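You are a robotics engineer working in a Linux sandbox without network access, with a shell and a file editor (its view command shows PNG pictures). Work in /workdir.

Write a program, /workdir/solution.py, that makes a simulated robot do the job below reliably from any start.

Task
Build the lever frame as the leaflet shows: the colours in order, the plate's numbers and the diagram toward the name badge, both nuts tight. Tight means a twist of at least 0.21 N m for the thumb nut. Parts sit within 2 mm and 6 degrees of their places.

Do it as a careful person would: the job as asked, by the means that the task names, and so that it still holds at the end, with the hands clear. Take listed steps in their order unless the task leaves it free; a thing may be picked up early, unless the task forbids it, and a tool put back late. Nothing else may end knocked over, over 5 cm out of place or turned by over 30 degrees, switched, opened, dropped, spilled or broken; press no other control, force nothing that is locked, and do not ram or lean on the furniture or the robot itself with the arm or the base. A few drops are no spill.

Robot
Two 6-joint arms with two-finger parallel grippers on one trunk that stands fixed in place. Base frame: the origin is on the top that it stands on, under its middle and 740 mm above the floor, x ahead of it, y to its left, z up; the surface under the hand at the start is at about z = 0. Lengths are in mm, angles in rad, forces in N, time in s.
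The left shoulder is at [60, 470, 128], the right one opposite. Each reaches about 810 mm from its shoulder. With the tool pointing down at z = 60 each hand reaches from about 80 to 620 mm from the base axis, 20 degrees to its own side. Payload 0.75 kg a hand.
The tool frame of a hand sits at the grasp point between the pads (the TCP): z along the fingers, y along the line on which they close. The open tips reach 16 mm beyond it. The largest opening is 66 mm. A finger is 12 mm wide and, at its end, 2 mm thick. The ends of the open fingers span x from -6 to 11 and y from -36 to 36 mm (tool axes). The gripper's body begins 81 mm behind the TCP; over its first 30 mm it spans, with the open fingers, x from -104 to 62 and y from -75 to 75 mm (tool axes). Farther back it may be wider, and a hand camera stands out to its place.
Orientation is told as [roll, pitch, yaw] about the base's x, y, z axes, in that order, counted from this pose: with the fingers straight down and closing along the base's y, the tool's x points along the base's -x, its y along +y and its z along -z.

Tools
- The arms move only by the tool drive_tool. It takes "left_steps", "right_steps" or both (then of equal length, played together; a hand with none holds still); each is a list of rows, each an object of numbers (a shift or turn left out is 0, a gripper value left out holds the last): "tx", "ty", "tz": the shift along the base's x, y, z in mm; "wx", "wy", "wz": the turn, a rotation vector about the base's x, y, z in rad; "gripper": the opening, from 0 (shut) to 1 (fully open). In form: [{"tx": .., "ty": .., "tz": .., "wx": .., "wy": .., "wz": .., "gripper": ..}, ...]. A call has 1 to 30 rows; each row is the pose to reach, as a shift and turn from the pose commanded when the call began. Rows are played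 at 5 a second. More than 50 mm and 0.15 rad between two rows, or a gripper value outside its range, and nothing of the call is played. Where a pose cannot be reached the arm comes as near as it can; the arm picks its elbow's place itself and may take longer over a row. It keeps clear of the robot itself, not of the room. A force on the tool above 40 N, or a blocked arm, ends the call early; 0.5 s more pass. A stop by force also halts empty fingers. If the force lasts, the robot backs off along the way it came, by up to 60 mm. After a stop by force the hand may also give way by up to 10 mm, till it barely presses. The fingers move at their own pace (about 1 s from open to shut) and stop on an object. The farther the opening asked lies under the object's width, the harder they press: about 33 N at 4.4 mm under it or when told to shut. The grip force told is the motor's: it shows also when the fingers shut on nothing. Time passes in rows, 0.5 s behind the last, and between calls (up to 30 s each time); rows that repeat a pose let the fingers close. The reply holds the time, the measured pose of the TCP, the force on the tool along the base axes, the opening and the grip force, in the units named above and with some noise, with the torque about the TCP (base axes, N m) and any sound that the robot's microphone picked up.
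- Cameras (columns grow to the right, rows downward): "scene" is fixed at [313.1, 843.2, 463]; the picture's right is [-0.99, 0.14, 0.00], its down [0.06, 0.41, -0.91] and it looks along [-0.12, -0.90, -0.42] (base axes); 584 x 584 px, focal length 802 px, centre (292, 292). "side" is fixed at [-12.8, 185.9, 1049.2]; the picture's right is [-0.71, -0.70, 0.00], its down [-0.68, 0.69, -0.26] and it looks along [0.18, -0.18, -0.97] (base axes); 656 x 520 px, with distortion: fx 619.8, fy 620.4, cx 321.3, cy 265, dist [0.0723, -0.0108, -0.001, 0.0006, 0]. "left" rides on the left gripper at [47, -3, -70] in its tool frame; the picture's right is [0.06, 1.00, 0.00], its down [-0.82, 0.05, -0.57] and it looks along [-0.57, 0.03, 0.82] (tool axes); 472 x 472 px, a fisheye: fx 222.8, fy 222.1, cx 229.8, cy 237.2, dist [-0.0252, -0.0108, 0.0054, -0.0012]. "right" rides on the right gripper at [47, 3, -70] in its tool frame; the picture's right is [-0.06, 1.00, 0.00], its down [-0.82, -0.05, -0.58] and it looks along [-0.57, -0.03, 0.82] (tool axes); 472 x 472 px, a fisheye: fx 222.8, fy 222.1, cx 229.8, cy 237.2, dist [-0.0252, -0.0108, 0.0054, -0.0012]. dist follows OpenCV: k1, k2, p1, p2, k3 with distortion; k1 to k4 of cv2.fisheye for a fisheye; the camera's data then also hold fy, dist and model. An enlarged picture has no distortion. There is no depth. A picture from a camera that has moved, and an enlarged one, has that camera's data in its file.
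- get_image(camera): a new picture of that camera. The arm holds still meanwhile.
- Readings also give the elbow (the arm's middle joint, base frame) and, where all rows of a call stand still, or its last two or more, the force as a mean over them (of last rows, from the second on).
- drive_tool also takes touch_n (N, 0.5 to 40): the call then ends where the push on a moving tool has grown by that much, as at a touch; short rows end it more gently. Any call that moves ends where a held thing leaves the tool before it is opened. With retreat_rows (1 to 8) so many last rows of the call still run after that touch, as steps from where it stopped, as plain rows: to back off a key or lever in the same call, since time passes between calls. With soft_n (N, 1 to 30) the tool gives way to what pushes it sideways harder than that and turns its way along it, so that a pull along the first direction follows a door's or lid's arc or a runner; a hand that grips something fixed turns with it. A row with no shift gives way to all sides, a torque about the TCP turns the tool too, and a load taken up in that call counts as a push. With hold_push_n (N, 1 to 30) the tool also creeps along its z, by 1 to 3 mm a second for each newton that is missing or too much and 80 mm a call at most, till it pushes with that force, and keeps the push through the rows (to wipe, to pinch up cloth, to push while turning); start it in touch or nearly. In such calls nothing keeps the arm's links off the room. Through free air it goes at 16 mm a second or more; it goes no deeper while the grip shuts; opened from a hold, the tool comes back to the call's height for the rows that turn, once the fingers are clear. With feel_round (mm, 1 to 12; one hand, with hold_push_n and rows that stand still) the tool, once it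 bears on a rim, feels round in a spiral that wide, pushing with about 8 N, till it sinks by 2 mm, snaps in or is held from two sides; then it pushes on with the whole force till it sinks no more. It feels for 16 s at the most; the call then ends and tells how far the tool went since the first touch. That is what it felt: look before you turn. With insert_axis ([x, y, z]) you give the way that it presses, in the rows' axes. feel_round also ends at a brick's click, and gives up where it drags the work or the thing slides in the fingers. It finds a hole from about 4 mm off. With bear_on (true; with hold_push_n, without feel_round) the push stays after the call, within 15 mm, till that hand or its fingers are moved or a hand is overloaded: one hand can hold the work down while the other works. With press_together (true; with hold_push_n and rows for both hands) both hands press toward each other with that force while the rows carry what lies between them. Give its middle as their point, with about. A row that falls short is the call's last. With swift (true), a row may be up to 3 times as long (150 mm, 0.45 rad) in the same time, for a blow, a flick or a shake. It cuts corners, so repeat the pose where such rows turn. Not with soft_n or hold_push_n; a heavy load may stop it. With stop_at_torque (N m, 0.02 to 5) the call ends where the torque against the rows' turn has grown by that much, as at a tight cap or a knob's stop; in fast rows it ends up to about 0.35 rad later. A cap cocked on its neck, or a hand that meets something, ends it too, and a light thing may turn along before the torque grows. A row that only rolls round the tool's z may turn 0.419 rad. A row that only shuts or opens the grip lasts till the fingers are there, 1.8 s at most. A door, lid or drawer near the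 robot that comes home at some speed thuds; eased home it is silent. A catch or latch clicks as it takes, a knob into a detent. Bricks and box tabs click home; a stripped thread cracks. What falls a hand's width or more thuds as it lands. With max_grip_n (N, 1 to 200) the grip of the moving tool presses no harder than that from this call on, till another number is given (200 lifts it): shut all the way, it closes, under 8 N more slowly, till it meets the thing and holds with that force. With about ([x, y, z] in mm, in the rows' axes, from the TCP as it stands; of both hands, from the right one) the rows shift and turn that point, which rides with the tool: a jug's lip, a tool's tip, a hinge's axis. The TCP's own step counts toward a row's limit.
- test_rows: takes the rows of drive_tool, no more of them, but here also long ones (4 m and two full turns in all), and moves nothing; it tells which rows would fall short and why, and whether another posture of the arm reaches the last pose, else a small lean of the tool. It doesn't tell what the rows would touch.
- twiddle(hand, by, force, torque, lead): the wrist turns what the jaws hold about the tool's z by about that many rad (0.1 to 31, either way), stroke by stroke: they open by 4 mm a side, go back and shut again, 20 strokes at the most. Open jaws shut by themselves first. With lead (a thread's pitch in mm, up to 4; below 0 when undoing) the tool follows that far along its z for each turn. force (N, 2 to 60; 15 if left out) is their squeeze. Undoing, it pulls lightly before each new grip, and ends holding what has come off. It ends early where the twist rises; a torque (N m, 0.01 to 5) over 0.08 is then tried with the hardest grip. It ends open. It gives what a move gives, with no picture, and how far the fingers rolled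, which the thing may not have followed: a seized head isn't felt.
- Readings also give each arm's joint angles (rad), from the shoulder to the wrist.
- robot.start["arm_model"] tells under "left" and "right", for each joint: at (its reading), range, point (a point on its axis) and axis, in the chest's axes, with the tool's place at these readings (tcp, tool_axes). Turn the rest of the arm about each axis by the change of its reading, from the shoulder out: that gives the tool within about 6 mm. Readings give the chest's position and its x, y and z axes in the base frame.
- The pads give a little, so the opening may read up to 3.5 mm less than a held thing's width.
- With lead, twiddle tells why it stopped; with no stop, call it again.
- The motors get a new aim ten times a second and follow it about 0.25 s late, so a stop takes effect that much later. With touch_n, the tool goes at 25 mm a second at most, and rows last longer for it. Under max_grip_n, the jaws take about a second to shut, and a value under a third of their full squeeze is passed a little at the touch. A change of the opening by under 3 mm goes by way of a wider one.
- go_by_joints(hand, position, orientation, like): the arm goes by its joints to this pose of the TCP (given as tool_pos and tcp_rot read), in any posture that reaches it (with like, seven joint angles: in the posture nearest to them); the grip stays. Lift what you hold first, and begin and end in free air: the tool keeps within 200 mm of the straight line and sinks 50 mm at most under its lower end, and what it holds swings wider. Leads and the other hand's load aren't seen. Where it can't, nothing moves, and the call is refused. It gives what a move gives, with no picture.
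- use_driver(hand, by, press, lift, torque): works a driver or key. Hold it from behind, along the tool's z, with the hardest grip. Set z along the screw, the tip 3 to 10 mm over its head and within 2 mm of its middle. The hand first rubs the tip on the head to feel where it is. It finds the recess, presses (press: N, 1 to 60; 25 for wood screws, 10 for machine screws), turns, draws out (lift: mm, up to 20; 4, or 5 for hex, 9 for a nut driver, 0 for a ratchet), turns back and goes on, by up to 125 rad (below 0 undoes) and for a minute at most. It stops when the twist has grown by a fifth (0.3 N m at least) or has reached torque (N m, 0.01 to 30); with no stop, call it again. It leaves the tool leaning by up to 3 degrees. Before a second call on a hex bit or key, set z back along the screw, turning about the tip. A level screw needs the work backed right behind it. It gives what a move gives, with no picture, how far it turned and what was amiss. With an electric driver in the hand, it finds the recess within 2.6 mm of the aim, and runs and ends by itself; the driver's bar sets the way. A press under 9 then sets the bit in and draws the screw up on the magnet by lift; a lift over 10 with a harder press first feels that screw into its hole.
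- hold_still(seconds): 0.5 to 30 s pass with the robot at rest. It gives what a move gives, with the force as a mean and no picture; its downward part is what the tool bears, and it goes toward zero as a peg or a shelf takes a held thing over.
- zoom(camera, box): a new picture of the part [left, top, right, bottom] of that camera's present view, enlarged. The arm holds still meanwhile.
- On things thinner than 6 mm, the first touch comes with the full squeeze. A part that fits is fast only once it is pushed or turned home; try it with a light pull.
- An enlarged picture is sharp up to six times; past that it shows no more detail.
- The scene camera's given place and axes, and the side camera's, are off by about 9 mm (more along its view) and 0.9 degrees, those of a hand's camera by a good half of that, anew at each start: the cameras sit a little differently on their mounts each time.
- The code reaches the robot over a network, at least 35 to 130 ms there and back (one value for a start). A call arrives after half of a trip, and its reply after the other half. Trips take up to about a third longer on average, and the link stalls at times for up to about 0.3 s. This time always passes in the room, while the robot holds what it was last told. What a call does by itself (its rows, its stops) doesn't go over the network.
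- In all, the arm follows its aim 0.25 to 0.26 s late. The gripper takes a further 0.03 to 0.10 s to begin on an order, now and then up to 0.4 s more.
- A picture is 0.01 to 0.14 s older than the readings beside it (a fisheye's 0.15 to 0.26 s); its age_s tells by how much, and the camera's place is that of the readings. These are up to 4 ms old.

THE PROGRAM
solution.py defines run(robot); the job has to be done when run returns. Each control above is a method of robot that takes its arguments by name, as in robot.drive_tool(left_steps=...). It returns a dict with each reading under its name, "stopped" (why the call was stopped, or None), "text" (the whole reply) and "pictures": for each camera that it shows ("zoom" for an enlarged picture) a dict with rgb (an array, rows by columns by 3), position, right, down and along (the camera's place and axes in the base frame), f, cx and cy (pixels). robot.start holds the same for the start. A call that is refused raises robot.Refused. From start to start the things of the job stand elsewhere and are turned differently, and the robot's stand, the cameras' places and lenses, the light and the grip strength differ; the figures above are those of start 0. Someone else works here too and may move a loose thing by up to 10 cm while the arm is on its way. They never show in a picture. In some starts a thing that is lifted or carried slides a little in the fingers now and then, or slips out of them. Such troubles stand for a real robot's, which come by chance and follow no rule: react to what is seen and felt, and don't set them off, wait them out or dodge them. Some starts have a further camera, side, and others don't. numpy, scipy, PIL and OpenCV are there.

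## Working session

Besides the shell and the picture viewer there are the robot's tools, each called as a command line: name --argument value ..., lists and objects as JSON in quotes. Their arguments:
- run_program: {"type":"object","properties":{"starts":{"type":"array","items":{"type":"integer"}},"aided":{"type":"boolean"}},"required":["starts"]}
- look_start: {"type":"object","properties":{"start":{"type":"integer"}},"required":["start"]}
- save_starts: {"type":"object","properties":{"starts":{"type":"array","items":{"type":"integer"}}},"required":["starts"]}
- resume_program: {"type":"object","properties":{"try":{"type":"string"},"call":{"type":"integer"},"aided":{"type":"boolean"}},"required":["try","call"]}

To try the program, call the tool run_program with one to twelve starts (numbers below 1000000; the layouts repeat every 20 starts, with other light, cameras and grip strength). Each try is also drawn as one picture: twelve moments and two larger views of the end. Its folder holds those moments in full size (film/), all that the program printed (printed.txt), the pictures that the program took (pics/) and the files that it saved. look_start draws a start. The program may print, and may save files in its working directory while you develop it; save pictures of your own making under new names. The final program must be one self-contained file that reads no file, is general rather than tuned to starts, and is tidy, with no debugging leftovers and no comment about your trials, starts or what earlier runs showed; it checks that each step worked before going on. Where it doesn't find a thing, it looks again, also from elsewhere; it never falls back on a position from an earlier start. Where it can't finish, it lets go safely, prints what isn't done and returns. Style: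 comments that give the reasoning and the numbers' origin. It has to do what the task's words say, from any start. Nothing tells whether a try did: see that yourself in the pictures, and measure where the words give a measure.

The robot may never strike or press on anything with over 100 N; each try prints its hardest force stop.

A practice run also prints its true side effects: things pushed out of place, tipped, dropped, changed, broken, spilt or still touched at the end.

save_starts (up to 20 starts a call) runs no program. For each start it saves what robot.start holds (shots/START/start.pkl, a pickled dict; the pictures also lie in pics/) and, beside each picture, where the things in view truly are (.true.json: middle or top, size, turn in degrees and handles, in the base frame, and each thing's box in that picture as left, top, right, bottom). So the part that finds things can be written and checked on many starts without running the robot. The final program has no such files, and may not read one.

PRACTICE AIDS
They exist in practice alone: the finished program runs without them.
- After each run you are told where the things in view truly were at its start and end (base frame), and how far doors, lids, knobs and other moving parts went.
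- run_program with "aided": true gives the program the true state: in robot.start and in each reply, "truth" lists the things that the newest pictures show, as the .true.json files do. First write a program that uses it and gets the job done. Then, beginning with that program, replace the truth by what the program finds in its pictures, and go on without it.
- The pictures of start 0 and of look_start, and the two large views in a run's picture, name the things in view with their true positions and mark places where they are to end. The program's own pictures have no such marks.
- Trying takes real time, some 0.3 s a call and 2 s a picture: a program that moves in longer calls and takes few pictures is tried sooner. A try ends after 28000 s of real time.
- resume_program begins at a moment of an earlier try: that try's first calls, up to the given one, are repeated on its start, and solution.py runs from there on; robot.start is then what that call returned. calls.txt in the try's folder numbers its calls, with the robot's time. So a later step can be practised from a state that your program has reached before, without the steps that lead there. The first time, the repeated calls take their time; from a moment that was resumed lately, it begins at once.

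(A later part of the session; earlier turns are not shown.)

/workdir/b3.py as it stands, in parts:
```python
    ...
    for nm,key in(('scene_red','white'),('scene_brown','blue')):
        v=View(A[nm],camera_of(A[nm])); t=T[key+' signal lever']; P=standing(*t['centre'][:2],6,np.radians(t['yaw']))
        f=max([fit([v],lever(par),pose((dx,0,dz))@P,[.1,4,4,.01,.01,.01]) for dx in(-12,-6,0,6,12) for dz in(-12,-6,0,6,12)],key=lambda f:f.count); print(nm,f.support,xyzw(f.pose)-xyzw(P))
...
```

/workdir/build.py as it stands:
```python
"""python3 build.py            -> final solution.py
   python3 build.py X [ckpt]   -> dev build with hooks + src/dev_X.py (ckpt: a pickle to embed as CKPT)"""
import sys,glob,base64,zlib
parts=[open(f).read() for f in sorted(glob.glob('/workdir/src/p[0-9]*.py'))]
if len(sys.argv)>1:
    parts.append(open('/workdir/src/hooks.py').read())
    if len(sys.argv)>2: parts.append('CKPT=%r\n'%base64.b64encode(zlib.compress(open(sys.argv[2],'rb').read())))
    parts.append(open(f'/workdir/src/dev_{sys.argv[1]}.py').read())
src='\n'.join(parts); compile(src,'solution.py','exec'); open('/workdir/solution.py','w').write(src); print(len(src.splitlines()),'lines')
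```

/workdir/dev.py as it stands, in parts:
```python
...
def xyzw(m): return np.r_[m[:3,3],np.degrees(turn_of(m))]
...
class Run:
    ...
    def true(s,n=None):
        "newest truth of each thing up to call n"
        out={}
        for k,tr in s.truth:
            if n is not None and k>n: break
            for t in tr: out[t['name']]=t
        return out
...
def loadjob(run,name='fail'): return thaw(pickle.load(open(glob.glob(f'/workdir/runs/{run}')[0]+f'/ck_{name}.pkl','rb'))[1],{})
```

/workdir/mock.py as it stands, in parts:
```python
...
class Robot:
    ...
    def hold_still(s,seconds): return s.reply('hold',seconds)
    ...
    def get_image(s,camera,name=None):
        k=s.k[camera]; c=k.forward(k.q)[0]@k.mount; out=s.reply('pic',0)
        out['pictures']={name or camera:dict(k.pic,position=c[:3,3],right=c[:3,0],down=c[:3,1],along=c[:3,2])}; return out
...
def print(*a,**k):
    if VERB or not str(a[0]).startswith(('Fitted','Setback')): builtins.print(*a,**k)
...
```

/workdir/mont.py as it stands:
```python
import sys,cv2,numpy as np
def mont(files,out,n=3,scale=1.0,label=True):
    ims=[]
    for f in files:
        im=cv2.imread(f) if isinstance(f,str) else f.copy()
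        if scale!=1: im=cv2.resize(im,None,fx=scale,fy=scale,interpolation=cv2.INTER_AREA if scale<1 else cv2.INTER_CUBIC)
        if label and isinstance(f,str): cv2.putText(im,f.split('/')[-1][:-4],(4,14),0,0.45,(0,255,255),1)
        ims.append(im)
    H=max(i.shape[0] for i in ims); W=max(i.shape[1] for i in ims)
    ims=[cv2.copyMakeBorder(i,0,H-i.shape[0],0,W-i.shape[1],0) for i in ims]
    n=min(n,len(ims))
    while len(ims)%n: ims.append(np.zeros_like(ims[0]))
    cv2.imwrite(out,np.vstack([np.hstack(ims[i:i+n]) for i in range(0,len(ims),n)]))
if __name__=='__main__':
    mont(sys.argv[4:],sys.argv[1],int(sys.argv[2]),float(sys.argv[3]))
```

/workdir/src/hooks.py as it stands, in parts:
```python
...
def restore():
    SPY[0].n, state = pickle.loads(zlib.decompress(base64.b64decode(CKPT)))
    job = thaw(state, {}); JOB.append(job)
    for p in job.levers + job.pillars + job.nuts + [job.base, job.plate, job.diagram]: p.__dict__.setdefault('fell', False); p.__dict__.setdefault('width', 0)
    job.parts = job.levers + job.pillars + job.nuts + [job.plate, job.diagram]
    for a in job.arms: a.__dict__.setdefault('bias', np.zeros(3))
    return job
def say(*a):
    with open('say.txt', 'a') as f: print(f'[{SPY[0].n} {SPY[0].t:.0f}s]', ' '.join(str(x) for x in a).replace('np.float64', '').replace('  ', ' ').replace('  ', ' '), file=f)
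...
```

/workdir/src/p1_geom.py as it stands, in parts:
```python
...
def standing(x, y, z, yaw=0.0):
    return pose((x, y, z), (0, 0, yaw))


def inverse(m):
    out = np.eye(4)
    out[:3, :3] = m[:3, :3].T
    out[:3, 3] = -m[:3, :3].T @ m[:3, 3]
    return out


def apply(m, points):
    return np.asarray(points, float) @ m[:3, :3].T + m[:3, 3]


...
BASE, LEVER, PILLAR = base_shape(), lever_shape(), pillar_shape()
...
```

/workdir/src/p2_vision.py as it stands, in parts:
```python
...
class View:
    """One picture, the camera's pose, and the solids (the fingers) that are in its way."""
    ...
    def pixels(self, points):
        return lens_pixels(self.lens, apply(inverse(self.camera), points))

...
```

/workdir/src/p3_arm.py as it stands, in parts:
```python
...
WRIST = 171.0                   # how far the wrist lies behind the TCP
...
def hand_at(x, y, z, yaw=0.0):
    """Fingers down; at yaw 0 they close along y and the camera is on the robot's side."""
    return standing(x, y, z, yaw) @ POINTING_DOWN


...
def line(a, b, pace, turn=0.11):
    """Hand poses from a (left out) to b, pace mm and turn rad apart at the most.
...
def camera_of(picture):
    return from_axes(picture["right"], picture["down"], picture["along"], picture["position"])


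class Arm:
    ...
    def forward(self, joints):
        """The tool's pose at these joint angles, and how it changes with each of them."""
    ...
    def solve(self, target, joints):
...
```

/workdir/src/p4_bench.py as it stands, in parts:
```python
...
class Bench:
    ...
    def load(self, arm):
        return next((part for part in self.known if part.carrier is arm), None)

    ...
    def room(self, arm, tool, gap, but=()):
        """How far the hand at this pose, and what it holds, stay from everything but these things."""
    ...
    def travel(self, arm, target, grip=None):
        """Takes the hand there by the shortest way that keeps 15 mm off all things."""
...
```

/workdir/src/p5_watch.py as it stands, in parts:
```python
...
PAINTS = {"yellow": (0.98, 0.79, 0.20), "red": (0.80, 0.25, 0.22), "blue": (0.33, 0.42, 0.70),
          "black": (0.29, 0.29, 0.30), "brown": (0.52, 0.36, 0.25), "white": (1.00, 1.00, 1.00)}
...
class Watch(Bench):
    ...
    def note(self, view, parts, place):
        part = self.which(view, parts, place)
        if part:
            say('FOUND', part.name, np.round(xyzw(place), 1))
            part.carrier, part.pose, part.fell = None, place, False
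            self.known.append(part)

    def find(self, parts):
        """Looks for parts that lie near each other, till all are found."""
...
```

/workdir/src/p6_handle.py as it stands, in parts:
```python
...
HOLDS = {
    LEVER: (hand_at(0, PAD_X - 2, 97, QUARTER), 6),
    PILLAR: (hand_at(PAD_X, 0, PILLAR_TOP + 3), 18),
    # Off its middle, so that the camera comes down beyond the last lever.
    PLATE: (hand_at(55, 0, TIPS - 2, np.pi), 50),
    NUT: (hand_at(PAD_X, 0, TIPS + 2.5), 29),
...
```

View /workdir/v/a.png

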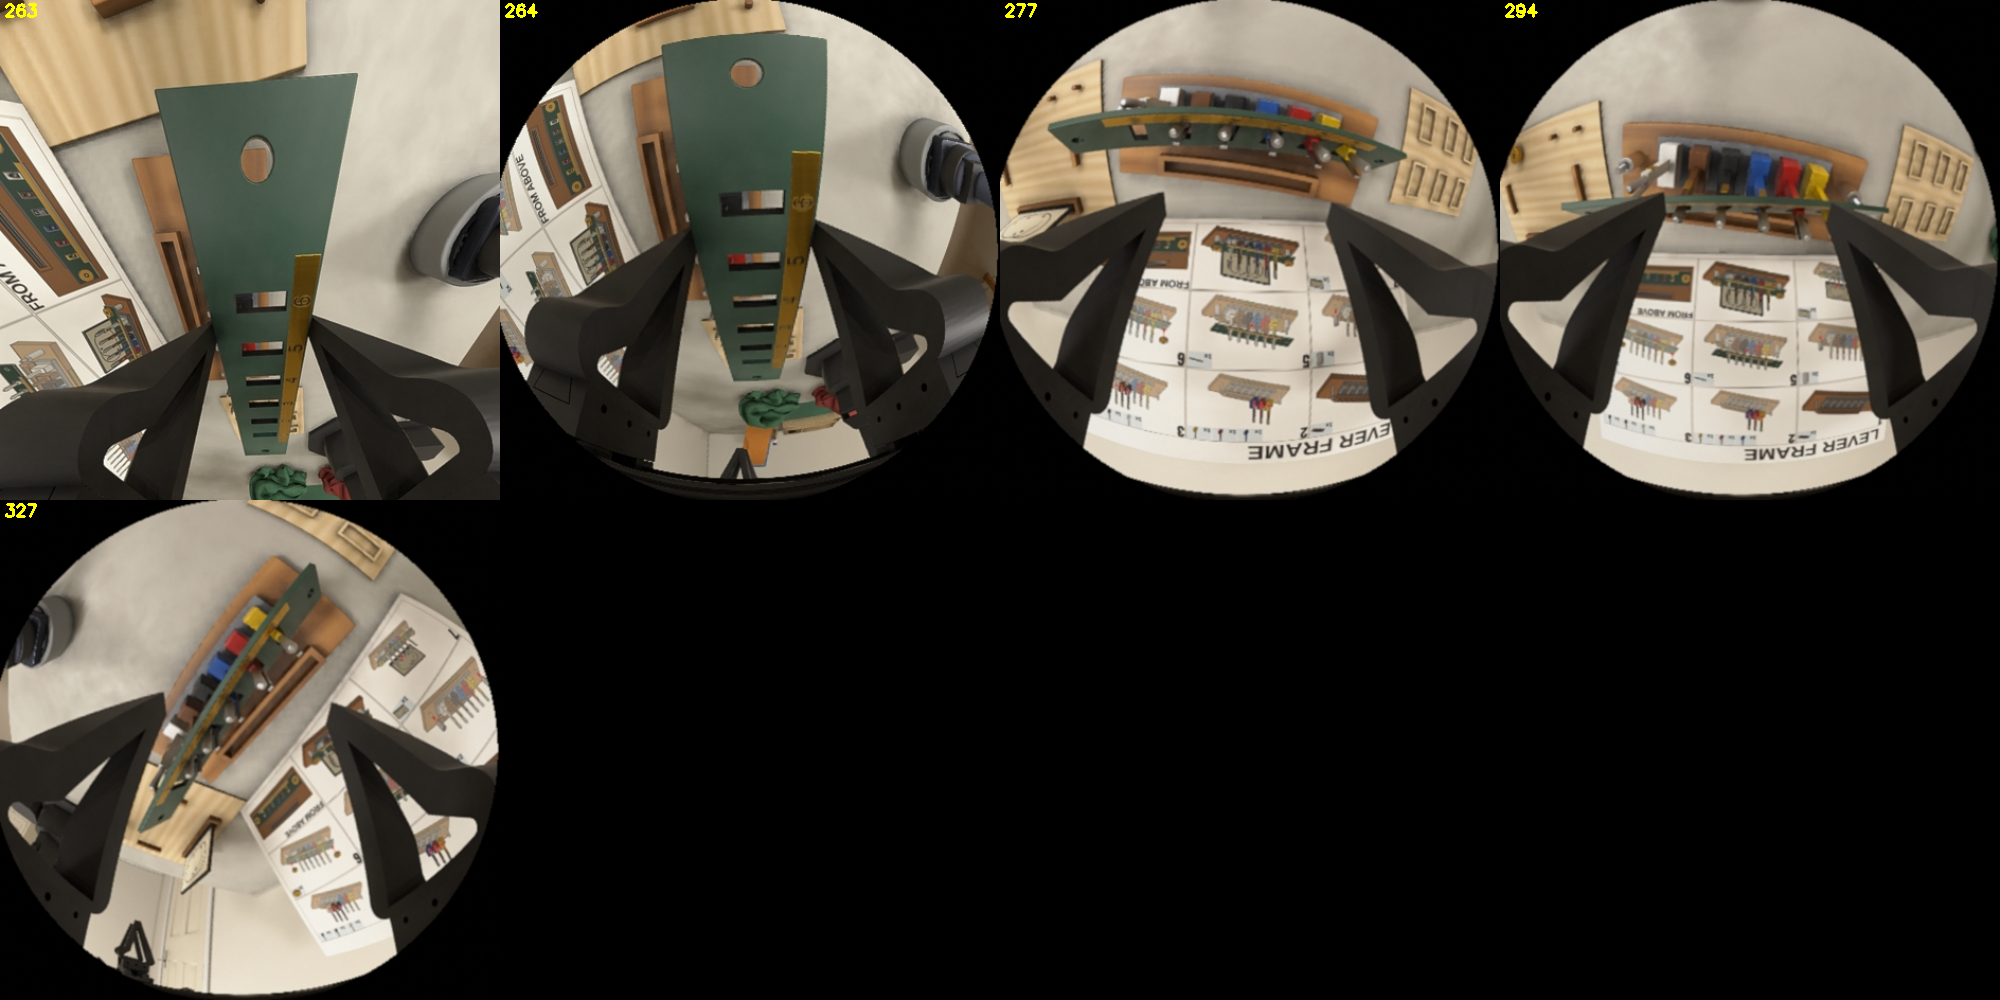

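```bash
cd /workdir && cat > ta.py <<'EOF'
import glob,re,numpy as np
for d in sorted(glob.glob('runs/02[89]_start*')+glob.glob('runs/030_start*')):
    f=d+'/say.txt'
    try: L=open(f).read().splitlines()
    except: L=open(d+'/printed.txt').read().splitlines()
    out=[];tg=None;first=False
    for l in L:
        m=re.match(r'\[(\d+) (\d+)s\] (.*)',l)
        if not m: continue
        n,t,x=int(m[1]),int(m[2]),m[3]
        if x.startswith('gap'): tg=t;first=True
        m=re.match(r'sight (.*?) ([\d.]+) \[(.*?)\] ?([\d.]*)',x)
        if m:
            v=np.array(m[3].split(),float)
            if 'nut' in m[1] or 'pillar' in m[1]: v[5]=0
            if (np.abs(v[:3]).max()>4 or np.abs(v[3:]).max()>3.5): out.append(f'   {n} +{t-tg}s {"first" if first else "later"} slide {m[1]} {m[2]} {v}')
            first=False
        if 'TROUBLE' in x and ('left the tool' in x or 'slipped' in x or 'not seen in the f' in x): out.append(f'   {n} +{t-tg}s OUT {x[8:60]} .. {x[x.find("thought"):][:60]}')
    if out: print(d); print('\n'.join(out[:7]))
EOF
python3 ta.py | cut -c1-170
```

```text
runs/028_start20
   68 +11s first slide yellow lever 0.52 [ -4.7 -10.5  -7.3  -2.4   1.5  -0. ]
   80 +26s later slide yellow lever 0.79 [-0.3 12.2 -9.3 10.5  1.4  5.1]
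   84 +30s later slide yellow lever 0.86 [ 4.4 -2.3  6.9 -8.3 -3.1 -2.9]
   150 +11s first slide black lever 0.92 [-1.   1.4 -4.2  0.9  0.2  0.2]
   156 +20s later slide black lever 0.93 [  1.9   3.2 -10.1   1.6  -1.1   0.1]
runs/028_start22
   89 +12s first slide red lever 0.96 [-0.5  8.7 -0.2  5.9  0.1 -0.2]
runs/028_start23
   86 +12s first slide red lever 0.98 [-1.5  6.9  5.3  5.2  0.9 -0.4]
runs/028_start25
   213 +16s later slide white lever 0.96 [-1.5 -5.   0.3 -3.2  0.9 -0. ]
runs/028_start26
   132 +12s first slide black lever 0.79 [-1.1  1.4 -5.8  1.4  0.6  0.2]
runs/028_start27
   174 +72s first slide yellow lever 0.9 [ -0.1   0.3 -11.9   0.6  -0.2   0.1]
runs/028_start28
   88 +12s first slide red lever 0.96 [ 0.4 15.7  1.9 10.8 -1.1 -0.3]
   136 +19s later slide black lever 0.94 [  0.9   3.5 -13.1   0.9  -0.8   0.1]
runs/028_start29
   233 +17s first slide brown lever 0.86 [ 1.2  5.9 -8.3  1.1 -1.  -0. ]
   241 +27s later slide brown lever 0.9 [-5.5  0.2  3.1 -0.2  3.   1.1]
runs/028_start30
   131 +11s first slide red lever 0.95 [-0.5  9.4  1.4  6.6  0.2  0.3]
   177 +8s first slide black lever 0.84 [-5.6  1.4 10.9  1.5 -0.1  0.4]
runs/028_start31
   87 +11s first slide red lever 0.93 [-1.7  6.6 -0.6  4.5  0.8 -0.7]
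   106 +8s OUT the left arm: stopped in row 10 (left hand): the hel .. thought', array([201., 112., 70., -1., -3., -89.]), 'true', 
runs/029_start32
   323 +65s OUT the right arm: stopped in row 8 (right hand): the he .. thought', array([256., 50., 212., -0., -1., -77.]), 'true', 
   385 +12s first slide diagram 0.63 [-2.  -0.6 -0.4  2.3  4.   1.5]
   392 +21s later slide diagram 0.63 [13.4  6.3 -5.2  0.8 -6.6 -2.7]
runs/029_start33
   88 +11s first slide red lever 0.94 [-1.3 18.3 -5.5 10.6  0.4  0.1]
   139 +21s later slide black lever 0.91 [ 1.7  4.3 -9.9  1.2 -1.1  0.1]
   184 +19s later slide black lever 0.86 [  0.4   3.3 -10.3   1.5   0.8   0. ]
   389 +22s later slide nut 0.66 [-0.4 -0.1  1.3  1.  -3.6  0. ]
   559 +19s later slide nut 0.87 [-1.  -0.1  1.3 -1.4  5.9  0. ]
runs/029_start34
   65 +8s OUT the left arm: stopped in row 9 (left hand): the held .. thought', array([289., 287., 153., -0., -2., -80.]), 'true',
runs/029_start35
   83 +10s first slide red lever 0.96 [-0.4  5.3  2.5  4.4  0.4 -0.4]
runs/029_start36
   85 +11s first slide red lever 0.97 [-0.6  6.3  0.2  4.9  0.2 -0.5]
   107 +11s first slide blue lever 0.87 [  0.2  -1.  -15.2  -0.9   0.2  -0.4]
   155 +13s first slide brown lever 0.96 [ -0.5  -1.8 -13.7   0.9   0.1   0.3]
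   218 +12s first slide pillar 0.63 [  1.2  -1.2 -10.6   0.    0.5   0. ]
   278 +7s first slide plate 0.88 [-1.8 -0.2 -7.  -0.1 -6.   0.4]
   338 +5s OUT the left arm: stopped in row 1 (left hand): the held .. thought', array([166., 15., 37., -0., -0., -81.]), 'true', [
runs/029_start37
   88 +10s first slide red lever 0.98 [-1.2  6.4 -1.5  4.6  0.3 -0.1]
   152 +13s first slide brown lever 0.87 [-2.9 -5.2 -0.9 -2.   1.3  1.3]
   158 +22s later slide brown lever 0.95 [  2.6   4.  -10.7  -0.5  -1.5  -0.2]
   246 +16s later slide pillar 0.82 [-2.  -0.1  0.7 -0.3  4.1  0. ]
   544 +20s later slide nut 0.91 [ 0.8  0.6  0.5  3.6 -5.   0. ]
   554 +31s later slide nut 0.91 [ 0.7  0.4  0.3  2.9 -4.5  0. ]
runs/029_start38
   86 +10s first slide red lever 0.96 [-0.5 10.   0.7  7.1  0.3 -0.1]
   181 +16s later slide black lever 0.91 [  1.4   6.5 -11.2   2.7  -1.    0.3]
runs/029_start39
   64 +7s OUT the left arm: stopped in row 10 (left hand): the hel .. thought', array([291., 265., 150., -1., -2., -93.]), 'true',
   117 +14s first slide yellow lever 0.74 [ 22.8  -1.8  -3.   -0.6 -20.3   1.1]
   124 +24s later slide yellow lever 0.67 [-1.6 -0.3  2.8  1.3 -4.5  0.9]
   184 +9s first slide blue lever 0.9 [-0.9  4.7 -0.4  0.8  0.8  0.3]
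   273 +94s OUT the left arm: stopped in row 11 (left hand): the hel .. thought', array([119., 285., 111., 0., -6., 50.]), 'true', [
   490 +22s later slide plate 0.85 [ 0.1 -0.   6.9 -0.1  6.5 -0. ]
runs/029_start40
   333 +28s later slide nut 0.44 [ 0.7 -1.1  2.1  1.2 11.4  0. ]
   334 +28s later slide nut 0.49 [ -2.3  -2.3 -17.7   1.7  -0.6   0. ]
   335 +30s OUT the nut is not seen in the fingers ('thought', array .. thought', array([ 166., 14., 27., -1., -4., -180.]), 'true',
   341 +40s later slide nut 0.38 [-0.7 -1.2  1.   2.2 18.9  0. ]
   342 +40s later slide nut 0.51 [  8.4  -0.8  12.   -2.1 -21.2   0. ]
   357 +69s later slide nut 0.57 [-10.2   2.7  -9.9   0.1   1.7   0. ]
runs/029_start41
   85 +9s OUT the left arm: stopped in row 8 (left hand): the held .. thought', array([214., 348., 154., 0., -1., -81.]), 'true', 
   196 +13s first slide white lever 0.77 [ 0.  -4.3  2.8 -0.9  0.   0.6]
   208 +28s later slide white lever 0.93 [ -0.3   0.5 -14.2  -1.4  -0.2  -0.5]
   788 +9s first slide diagram 0.88 [ -2.6  -0.1 -12.8   0.1   0.3  -0.1]
runs/029_start42
   64 +9s first slide yellow lever 0.68 [ 1.3 -5.6  2.  -1.9 -0.4 -0.4]
   78 +26s later slide yellow lever 0.83 [ -2.1  -1.1 -12.7  -1.9   0.3   0.6]
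   87 +38s later slide yellow lever 0.89 [-4.3  5.3  0.5  5.2  2.3  1.7]
   91 +41s later slide yellow lever 0.96 [ 3.9  4.1  0.3  1.2 -1.9 -1.1]
   113 +12s first slide red lever 0.96 [-1.5  7.6  0.7  6.2  0.5  0.3]
   176 +18s first slide brown lever 0.81 [-0.9 -5.   1.8 -1.8  0.5  0.1]
   209 +56s later slide brown lever 0.73 [ 2.6 -4.5  0.9 -2.8 -1.  -0.1]
runs/029_start44
   128 +11s first slide black lever 0.86 [ 0.8  6.5 -6.9  8.2 -2.3 -0.1]
   134 +20s later slide black lever 0.82 [-1.  -9.9 -6.3 -5.7  1.8 -1.6]
   272 +7s first slide plate 0.87 [-1.2 -0.2 -4.9 -0.1 -4.4  0.1]
   287 +25s later slide plate 0.83 [ 2.2  0.3 18.9  0.7 18.1 -0.2]
   301 +42s OUT the plate is not seen in the fingers ('thought', arr .. thought', array([256., 26., 73., 1., 0., -87.]), 'true', [([
   308 +52s later slide plate 0.26 [-3.5  3.6 26.4 -0.1 22.1 -2.6]
   309 +53s OUT the plate is not seen in the fingers ('thought', arr .. thought', array([163., -53., 45., 1., 1., -93.]), 'true', [(
runs/030_start31
   118 +9s OUT the left arm: stopped in row 16 (left hand): the hel .. thought', array([284., 47., 56., -1., -3., -89.]), 'true', [
   167 +5s first slide blue lever 0.92 [ 1.5 -0.6 -7.  -0.3  2.2  1.6]
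   788 +8s first slide diagram 0.89 [ -0.3  -0.5 -10.9  -0.2   0.2  -0.4]
runs/030_start34
   210 +7s OUT the left arm: stopped in row 11 (left hand): the hel .. thought', array([181., 146., 80., 0., -0., 35.]), 'true', [(
runs/030_start36
   85 +11s first slide red lever 0.88 [-0.3  7.5  0.6  4.9 -0.  -0.3]
   268 +7s first slide plate 0.87 [-0.2 -0.2 -7.  -0.1 -5.3  0.2]
runs/030_start39
   204 +7s first slide pillar 0.72 [  1.2  -1.3 -14.1   0.4  -1.    0. ]
   683 +8s first slide diagram 0.83 [ -8.5   1.3 -11.1   0.6  -0.4  -0.2]
runs/030_start40
   174 +9s OUT the left arm: stopped in row 8 (left hand): the held .. thought', array([193., 96., 136., -0., -2., -82.]), 'true', 
   308 +4s OUT the right arm: stopped in row 3 (right hand): the he .. thought', array([ 285., -283., 34., 0., 0., -90.]), 'true', 
   400 +4s OUT the left hand's load has turned or slipped ('thought .. thought', array([151., -53., 34., -0., -0., -38.]), 'true', 
runs/030_start44
   109 +11s first slide blue lever 0.88 [ -0.4  -2.3 -10.7  -1.1   0.2  -2.5]
   661 +3s OUT the right hand's load has turned or slipped ('though .. thought', array([ 375., -285., 42., 1., -1., -89.]), 'true',
   664 +6s OUT the left arm: stopped in row 1 (right hand): the hel .. thought', array([ 375., -285., 42., 1., -1., -89.]), 'true',
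runs/030_start45
   141 +17s later slide black lever 0.8 [  1.7  -0.8 -10.1  -3.9  -1.4  -0.1]
   725 +9s first slide diagram 0.85 [-2.5 -1.4 -5.7 -0.3  0.7 -0.3]
runs/030_start46
   161 +25s later slide brown lever 0.83 [-2.1 -6.   0.3 -4.2  1.3 -1.2]
   225 +6s OUT the right hand's load has turned or slipped ('though .. thought', array([ 149., -51., 33., 0., -1., -149.]), 'true',
   228 +9s OUT the left arm: stopped in row 1 (right hand): the hel .. thought', array([ 149., -51., 33., 0., -1., -149.]), 'true',
   270 +8s first slide pillar 0.79 [ 0.6 -0.6 -4.1  0.1 -0.   0. ]
runs/030_start47
   84 +11s first slide red lever 0.88 [-1.5  7.9  0.4  5.   0.7 -0.7]
runs/030_start48
   89 +12s first slide red lever 0.69 [-0.  16.9  2.4 11.2  0.1  0.6]
runs/030_start49
   263 +7s first slide plate 0.9 [ 0.2 -0.2 -7.6 -0.2 -6.2  0.1]
   266 +11s OUT the right arm: stopped in row 5 (right hand): the he .. thought', array([267., 39., 149., 0., 0., -96.]), 'true', [(
```

```bash
cd /workdir && cat > ta.py <<'EOF'
from dev import *
for name in ('030_start48','030_start47','030_start46'):
    r=Run(name); print(name)
    L=open(r.dir+'/say.txt').read().splitlines()
    i=[k for k,l in enumerate(L) if 'STEP set_lever red' in l][0]
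    a=int(L[i].split()[0][1:]); b=int(L[i+3].split()[0][1:]); print('\n'.join(L[i:i+4]))
    tr=dict(r.truth); mv={m['n']:m for m in r.moves}
    for rep in r.replies:
        n=rep[0]
        if a<n<=b:
            o=rep[3]
            if 'left_tool_pos' not in o: continue
            t=[(x['centre'],x['yaw'],x['tilt']) for x in tr.get(n,[]) if x['name'].startswith('red')]
            print(n,o['time'],o['left_tool_pos'],o['left_tcp_rot'],o['left_ft_force'],o['left_finger_gap'],t, np.round(xyzw(mv[n]['tool'])[:3]) if n in mv else '', np.round(o['left_joint angles'][3],2))
EOF
python3 ta.py | cut -c1-220
```

```text
030_start48
[75 106s] STEP set_lever red lever
[78 111s] check red lever 0.83 [ 0. -1. 1.5 -0.4 -0.1 -0.4]
[82 116s] gap 4.8 [-0.1 0.7 -1. -0. -0.2 -0.3]
[89 128s]  wide 0.51 0.69
77 110.7 [220.8, 385.2, 162.5] [-0.047, 0.019, 0.12] [2.6, -0.7, 0.5] 27.8 [([220.0, 388.0, 67.0], -88.0, 0)] [224. 392. 163.] 2.32
79 113.1 [217.4, 385.5, 103.3] [-0.038, 0.026, 0.115] [0.0, 0.6, 1.2] 27.8 [([220.0, 388.0, 67.0], -88.0, 0)] [221. 391. 104.] 2.49
80 114.1 [218.8, 385.4, 102.4] [-0.032, 0.037, 0.12] [-2.0, 0.2, -0.4] 27.8 [([220.0, 388.0, 67.0], -88.0, 0)] [222. 391. 103.] 2.48
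81 115.0 [219.4, 385.7, 103.3] [-0.043, 0.017, 0.125] [2.7, -1.3, 0.8] 27.8 [([220.0, 388.0, 67.0], -88.0, 0)] [222. 392. 104.] 2.49
82 116.4 [219.2, 386.1, 103.3] [-0.045, 0.014, 0.128] [2.9, -0.3, 0.5] 4.8 [([220.0, 389.0, 67.0], -88.0, 0)]  2.49
83 117.6 [218.0, 386.2, 118.8] [-0.045, 0.018, 0.124] [-0.1, -0.1, -3.3] 4.8 [([219.0, 390.0, 82.0], -88.0, 0)] [221. 392. 119.] 2.45
84 118.6 [219.0, 386.1, 135.5] [-0.046, 0.019, 0.126] [-0.1, -0.1, -2.3] 4.8 [([220.0, 390.0, 99.0], -88.0, 0)] [222. 392. 136.] 2.4
87 126.3 [273.4, 85.9, 154.6] [-0.086, 0.003, -0.071] [-2.4, 3.6, -1.4] 4.8 [([281.0, 83.0, 116.0], -98.0, 15)] [277.  87. 153.] 1.5
88 127.7 [273.9, 100.0, 141.6] [-0.124, -0.017, -0.067] [1.9, -3.4, -0.7] 4.8 [([282.0, 96.0, 104.0], -99.0, 17)] [277. 101. 140.] 1.63
030_start47
[71 107s] STEP set_lever red lever
[73 111s] check red lever 0.85 [ 0.1 -1.1 -0.1 -0.1 0.2 -0. ]
[77 117s] gap 4.9 [-0.8 -0.3 -0.9 -0.3 0.5 0.4]
[84 128s] sight red lever 0.88 [-1.5 7.9 0.4 5. 0.7 -0.7] 4.9
72 111.2 [243.5, 385.6, 160.7] [0.009, -0.018, 0.024] [1.5, -1.3, -0.2] 27.8 [([237.0, 386.0, 67.0], -90.0, 0)] [241. 387. 162.] 2.28
74 113.7 [237.4, 388.2, 102.3] [0.007, -0.017, 0.018] [0.1, -0.4, 1.2] 27.8 [([237.0, 386.0, 67.0], -90.0, 0)] [235. 390. 104.] 2.45
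75 114.6 [238.7, 387.0, 101.4] [0.01, -0.011, 0.012] [-2.1, 0.7, -1.5] 27.8 [([237.0, 386.0, 67.0], -90.0, 0)] [236. 388. 103.] 2.44
76 115.6 [240.2, 386.3, 102.4] [0.01, -0.011, 0.012] [-1.1, 1.3, -0.8] 27.8 [([237.0, 386.0, 67.0], -90.0, 0)] [238. 388. 104.] 2.44
77 117.0 [240.3, 386.1, 102.5] [0.01, -0.011, 0.012] [-0.6, 0.2, -0.6] 4.9 [([237.0, 386.0, 67.0], -90.0, 0)]  2.44
78 118.2 [239.2, 386.0, 117.6] [0.012, -0.007, 0.012] [1.1, -0.2, -1.8] 4.9 [([236.0, 386.0, 82.0], -90.0, 0)] [237. 387. 119.] 2.4
79 119.2 [240.9, 386.9, 134.9] [0.011, -0.01, 0.012] [-0.1, -0.1, -2.0] 4.9 [([238.0, 387.0, 99.0], -90.0, 0)] [238. 388. 136.] 2.35
82 126.8 [257.4, 79.9, 151.0] [-0.051, -0.036, 0.267] [-2.5, 3.1, -0.9] 4.9 [([259.0, 82.0, 115.0], -76.0, 7)] [259.  84. 153.] 1.51
83 127.9 [252.3, 91.8, 138.8] [-0.085, -0.059, 0.26] [1.3, -4.1, -1.4] 4.9 [([255.0, 92.0, 103.0], -77.0, 9)] [254.  96. 140.] 1.63
030_start46
[78 116s] STEP set_lever red lever
[80 120s] check red lever 0.85 [-0. -0.1 1.8 0.1 -0.1 0.4]
[84 126s] gap 4.8 [-0.6 0.1 -0.4 -0.4 0.5 0.5]
[91 137s] sight red lever 0.89 [-0.6 1.2 2.2 1.2 0.2 -0.4] 4.7
79 119.7 [224.6, 381.6, 158.1] [0.051, 0.052, 0.024] [2.4, -1.6, 0.9] 28.0 [([222.0, 377.0, 67.0], -88.0, 0)] [234. 371. 162.] 2.28
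81 122.1 [226.1, 386.5, 99.9] [0.05, 0.056, 0.033] [0.7, -0.7, 1.2] 28.0 [([222.0, 377.0, 67.0], -88.0, 0)] [236. 376. 103.] 2.44
82 123.2 [225.4, 385.2, 99.7] [0.054, 0.061, 0.024] [-1.3, 0.5, -1.8] 28.0 [([222.0, 377.0, 67.0], -88.0, 0)] [236. 374. 103.] 2.44
83 124.2 [226.6, 384.4, 100.1] [0.054, 0.061, 0.022] [-2.3, 2.2, -1.2] 28.0 [([222.0, 377.0, 67.0], -88.0, 0)] [237. 374. 103.] 2.43
84 125.6 [227.0, 384.6, 100.2] [0.054, 0.061, 0.021] [-0.8, 0.5, 0.4] 4.8 [([222.0, 377.0, 67.0], -88.0, 0)]  2.43
85 126.8 [226.5, 385.1, 115.5] [0.054, 0.066, 0.023] [0.5, 0.3, -2.3] 4.8 [([221.0, 378.0, 82.0], -88.0, 0)] [237. 374. 119.] 2.39
86 127.9 [228.3, 385.3, 131.9] [0.057, 0.063, 0.021] [-0.3, -0.9, -1.7] 4.7 [([223.0, 378.0, 99.0], -88.0, 0)] [238. 375. 135.] 2.35
89 135.7 [254.2, 78.5, 148.6] [0.031, -0.007, -0.033] [-1.7, 3.2, -1.8] 4.7 [([244.0, 66.0, 118.0], -91.0, 4)] [254.  63. 153.] 1.43
90 137.1 [253.5, 93.7, 134.7] [-0.004, -0.028, -0.033] [3.5, -4.3, 0.6] 4.7 [([245.0, 79.0, 104.0], -91.0, 6)] [254.  78. 140.] 1.57
```

```bash
cd /workdir && sed -n 83,90p runs/030_start48/calls.txt | cut -c1-400; cat > ta.py <<'EOF'
from dev import *
import sys
name=sys.argv[1]; n0=int(sys.argv[2]); n1=int(sys.argv[3])
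r=Run(name); job=loadjob(name,'lever'); mv={m['n']:m for m in r.moves}
tr=r.true(40)
for lv in job.levers[1:]:
    t=tr[lv.name.replace(' lever',' signal lever')]; lv.carrier=None; lv.local=standing(*t['centre'][:2],6,np.radians(t['yaw']))
arm=job.left; arm.joints=mv[n0]['joints']; arm.gap=4.8; arm.read=arm.forward(arm.joints)[0]
job.right.read=hand_at(290,-310,225)
red=job.levers[1]; red.carrier=arm; red.local=inverse(HOLDS[LEVER][0])
class R:
    def test_rows(s,**k): return {'text':'ok'}
arm.robot=R()
def move(*t,**k):
    here=arm.pose; j=arm.joints
    for x in t:
        print('to',xyzw(x)[:3])
        for p in line(here,x,35):
            j=arm.solve(p,j+arm.offsets)-arm.offsets
            print('   ',np.round(p[:3,3]),round(job.room(arm,p,5)),j, np.round(np.linalg.norm(apply(p,(0,0,-WRIST))-arm.points[1])))
        here=x
arm.move=move
job.travel(arm,arm.forward(mv[n1]['goal']+arm.offsets)[0])
EOF
python3 ta.py 030_start48 84 87; python3 ta.py 030_start46 86 89 | grep to
```

```text
83 117.6 s drive_tool
84 118.6 s drive_tool
85 119.0 s test_rows
86 119.2 s test_rows
87 126.3 s drive_tool
88 127.7 s drive_tool
89 127.8 s zoom
90 128.0 s get_image
to [142.37 392.37 136.19]
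    [196. 392. 136.] 33 [ 0.51 -0.67  2.45  0.05  1.35  0.62] 238.0
    [169. 392. 136.] 34 [ 0.61 -0.76  2.5   0.05  1.39  0.72] 224.0
    [142. 392. 136.] 37 [ 0.74 -0.85  2.54  0.05  1.45  0.86] 212.0
to [196.05  88.18 153.3 ]
    [148. 359. 138.] 30 [ 0.89 -0.73  2.48  0.05  1.38  0.98] 230.0
    [154. 325. 140.] 25 [ 0.98 -0.61  2.41  0.05  1.32  1.05] 251.0
    [160. 291. 142.] 20 [ 1.05 -0.5   2.33  0.05  1.28  1.1 ] 274.0
    [166. 257. 144.] 16 [ 1.1  -0.38  2.24  0.05  1.26  1.12] 300.0
    [172. 223. 146.] 35 [ 1.13 -0.28  2.14  0.05  1.24  1.14] 326.0
    [178. 190. 148.] 45 [ 1.16 -0.17  2.03  0.05  1.24  1.14] 354.0
    [184. 156. 149.] 37 [ 1.18 -0.07  1.91  0.05  1.25  1.14] 383.0
    [190. 122. 151.] 37 [1.2  0.03 1.78 0.05 1.27 1.14] 413.0
    [196.  88. 153.] 35 [1.22 0.13 1.64 0.05 1.31 1.13] 443.0
to [276.05  88.18 153.3 ]
    [223.  88. 153.] 27 [1.16 0.17 1.6  0.05 1.32 1.07] 451.0
    [249.  88. 153.] 26 [1.1  0.2  1.55 0.05 1.33 1.01] 461.0
    [276.  88. 153.] 24 [1.04 0.24 1.49 0.05 1.35 0.96] 473.0
to [158.16 374.65 135.2 ]
to [172.28  63.85 153.07]
to [252.28  63.85 153.07]
```

```bash
cd /workdir && cat > ta.py <<'EOF'
from dev import *
ims=[]
for s,c in ((9,'scene'),(0,'side'),(0,'scene')):
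    st=pickle.load(open(f'shots/{s}/start.pkl','rb')); p=st['pictures'][c]
    v=View(p,camera_of(p)); im=cv2.resize(p['rgb'][:,:,::-1],None,fx=1.3,fy=1.3)
    a=np.linspace(0,2*np.pi,60)
    for sy in (470,-470):
        for rad,z,col in ((100,0,(0,0,255)),(70,40,(0,255,0)),(60,80,(255,255,0))):
            P=np.c_[60+rad*np.cos(a),sy+rad*np.sin(a),z+0*a]
            if ((P-v.camera[:3,3])@v.camera[:3,2]).min()<50: continue
            cv2.polylines(im,[np.int32(v.pixels(P)*1.3)],False,col,1)
    ims.append(im)
mont(ims,'v/a.png',3)
EOF
python3 ta.py
```

```text
(no output)
```

View /workdir/v/a.png

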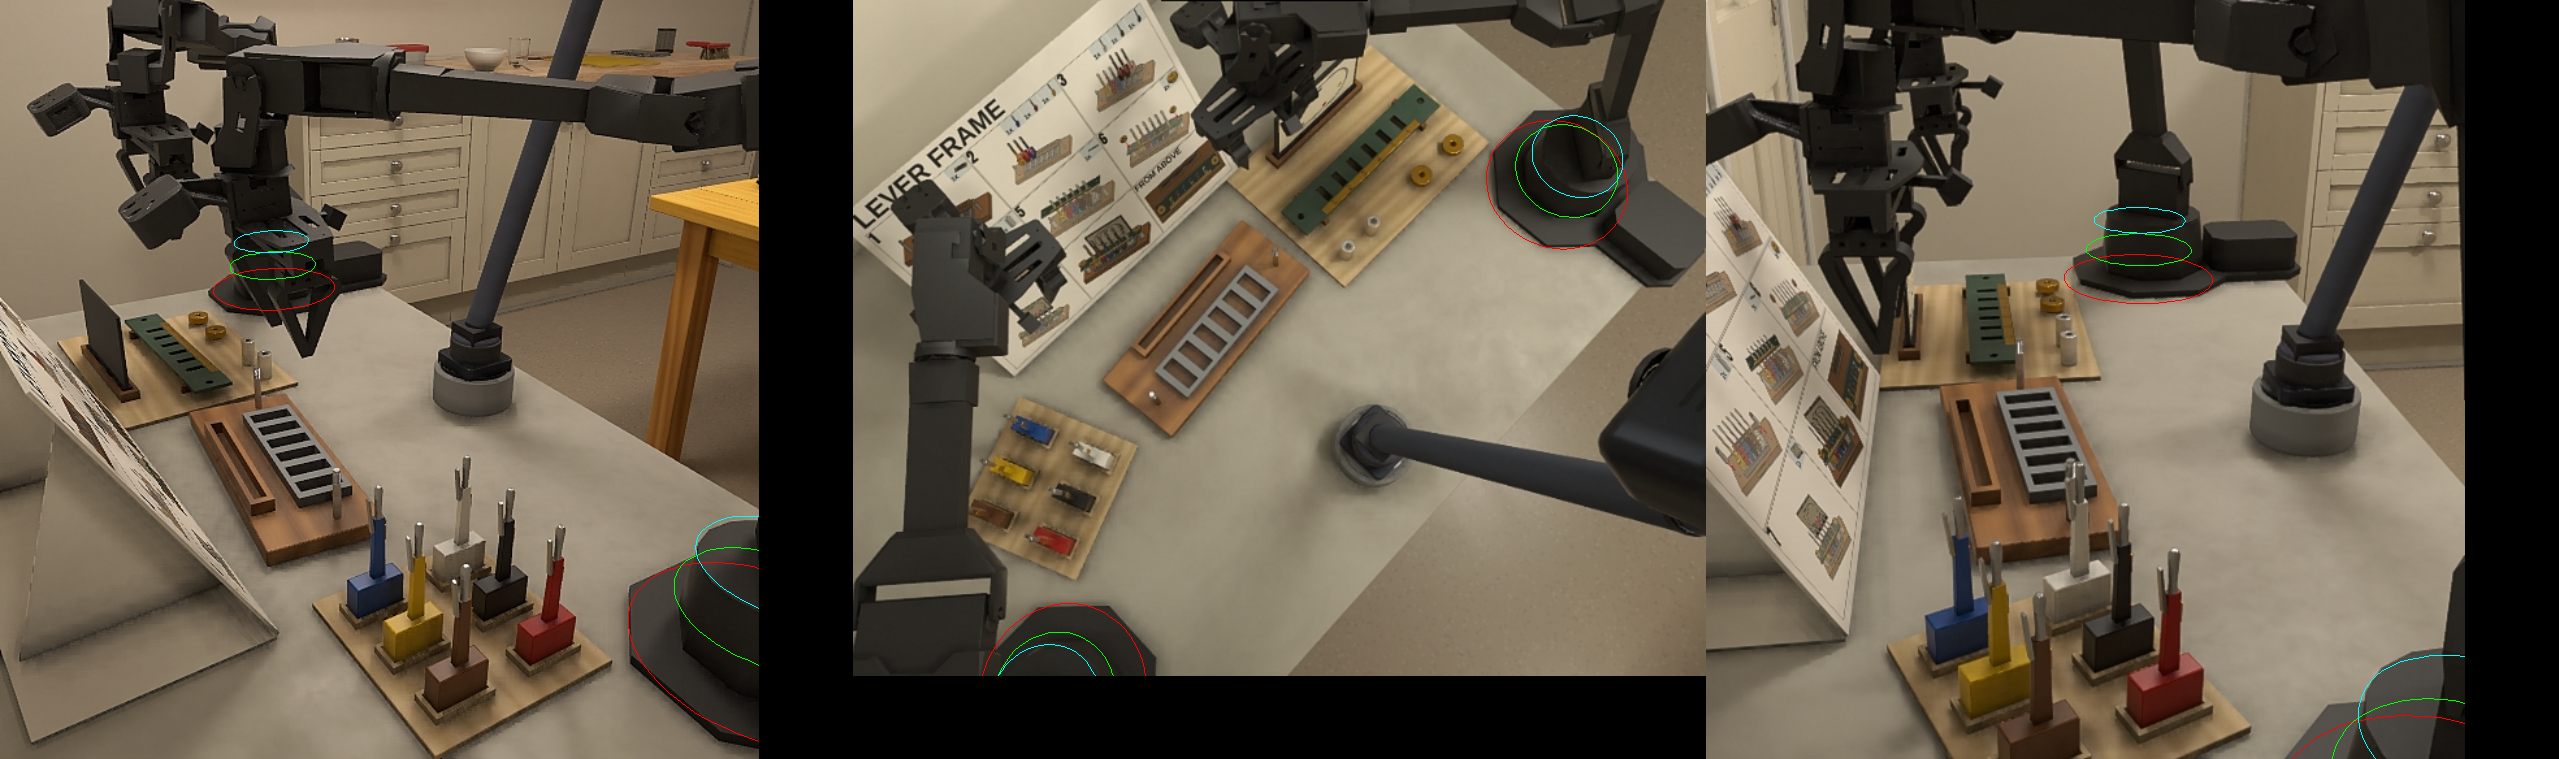

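```bash
cd /workdir && cat > ta.py <<'EOF'
from dev import *
r=Run('030_start48'); mv={m['n']:m for m in r.moves}
m=mv[84]; tr=r.true(40)
open('src/dev_c.py','w').write(f'''
def experiment(robot):
    job = restore(); arm = job.left
    A = np.array
    for lv, (x, y, yaw) in zip(job.levers[1:], {[(tr[k+' signal lever']['centre'][0],tr[k+' signal lever']['centre'][1],tr[k+' signal lever']['yaw']) for k in list(PAINTS)[1:]]}):
        lv.carrier = None; lv.local = standing(x, y, 6, np.radians(yaw))
    rep = robot.hold_still(seconds=0.5); arm.note(rep); job.right.note(rep)
    arm.aim = arm.forward(A({m['aim'].tolist()}))[0]; arm.heading = A({m['heading'].tolist()}); arm.sag = A({m['sag'].tolist()}); arm.goal = A({m['goal'].tolist()})
    red = job.levers[1]; red.carrier = arm; red.local = inverse(HOLDS[LEVER][0])
    mv = arm.move
    def legs(*ts, **k):
        for t in ts:
            mv(t, **k); o = robot.get_image(camera='scene')
            print('to', np.round(xyzw(t)), 'at', np.round(xyzw(arm.pose)), [(x['name'][:5], x['centre'], x['yaw'], x['tilt']) for x in o['truth'] if x['name'][:3] in ('red', 'whi')])
    arm.move = legs
    job.travel(arm, arm.forward(A({mv[87]['goal'].tolist()}) + arm.offsets)[0])
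''')
EOF
python3 ta.py && python3 build.py c runs/030_start48/ck_lever.pkl
```

```text
2041 lines
```

resume_program --try "030_start48" --call 84 --aided true

```text
start 48: the program ran to its end; ended at 129 s after 9 calls; force stops 0; side effects: lev red is still touched; picture: runs/031_start48/film.png
truly, at the start (base frame, mm): lever frame base middle [288.0, 46.0, 36.0], turned -99.0 degrees; yellow signal lever middle [308.0, 335.0, 67.0], turned -88.0 degrees; red signal lever middle [220.0, 388.0, 67.0], turned -88.0 degrees; blue signal lever middle [309.0, 279.0, 67.0], turned -88.0 degrees; black signal lever middle [222.0, 332.0, 67.0], turned -88.0 degrees; brown signal lever middle [306.0, 391.0, 67.0], turned -88.0 degrees; white signal lever middle [223.0, 276.0, 67.0], turned -88.0 degrees; slotted plate middle [283.0, -278.0, 21.0], turned -91.0 degrees; spacer pillar middle [205.0, -161.0, 23.0], turned -91.0 degrees; spacer pillar middle [204.0, -211.0, 23.0], turned -91.0 degrees; track diagram middle [373.0, -281.0, 60.0], turned -91.0 degrees; thumb nut middle [205.0, -316.0, 13.0], turned 89.0 degrees; thumb nut middle [203.0, -382.0, 13.0], turned 89.0 degrees; lever frame leaflet middle [506.0, 52.0, 133.0], turned -91.0 degrees; fittings board middle [287.0, -278.0, 10.0], turned -91.0 degrees; lever board middle [265.0, 333.0, 7.0], turned -88.0 degrees
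truly, at the end (base frame, mm): lever frame base middle [288.0, 46.0, 36.0], turned -99.0 degrees; yellow signal lever middle [283.0, 123.0, 79.0], turned -99.0 degrees; red signal lever middle [282.0, 87.0, 116.0], turned -99.0 degrees; blue signal lever middle [309.0, 279.0, 67.0], turned -88.0 degrees; black signal lever middle [222.0, 332.0, 67.0], turned -88.0 degrees; brown signal lever middle [306.0, 391.0, 67.0], turned -88.0 degrees; white signal lever middle [223.0, 276.0, 67.0], turned -88.0 degrees; slotted plate middle [283.0, -278.0, 21.0], turned -91.0 degrees; spacer pillar middle [205.0, -161.0, 23.0], turned -91.0 degrees; spacer pillar middle [204.0, -211.0, 23.0], turned -91.0 degrees; track diagram middle [373.0, -281.0, 60.0], turned -91.0 degrees; thumb nut middle [205.0, -316.0, 13.0], turned 89.0 degrees; thumb nut middle [203.0, -382.0, 13.0], turned 89.0 degrees; fittings board middle [287.0, -278.0, 10.0], turned -91.0 degrees; lever frame leaflet middle [506.0, 52.0, 133.0], turned -91.0 degrees; lever board middle [265.0, 333.0, 7.0], turned -88.0 degrees
to [143. 393. 136.  -4. 180.   0.] at [146. 386. 138.  -4. 179.  -2.] [('red s', [149.0, 382.0, 100.0], -87.0, 13), ('white', [223.0, 276.0, 67.0], -88.0, 0)]
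to [196.  88. 153.  14. 178.  -4.] at [199.  92. 152.  14. 178.  -3.] [('red s', [202.0, 89.0, 115.0], -99.0, 13), ('white', [223.0, 276.0, 67.0], -88.0, 0)]
to [276.  88. 153.  14. 178.  -4.] at [278.  91. 152.  14. 178.  -3.] [('red s', [282.0, 87.0, 116.0], -99.0, 13), ('white', [223.0, 276.0, 67.0], -88.0, 0)]
calls 204 time 129.4 real 17
```

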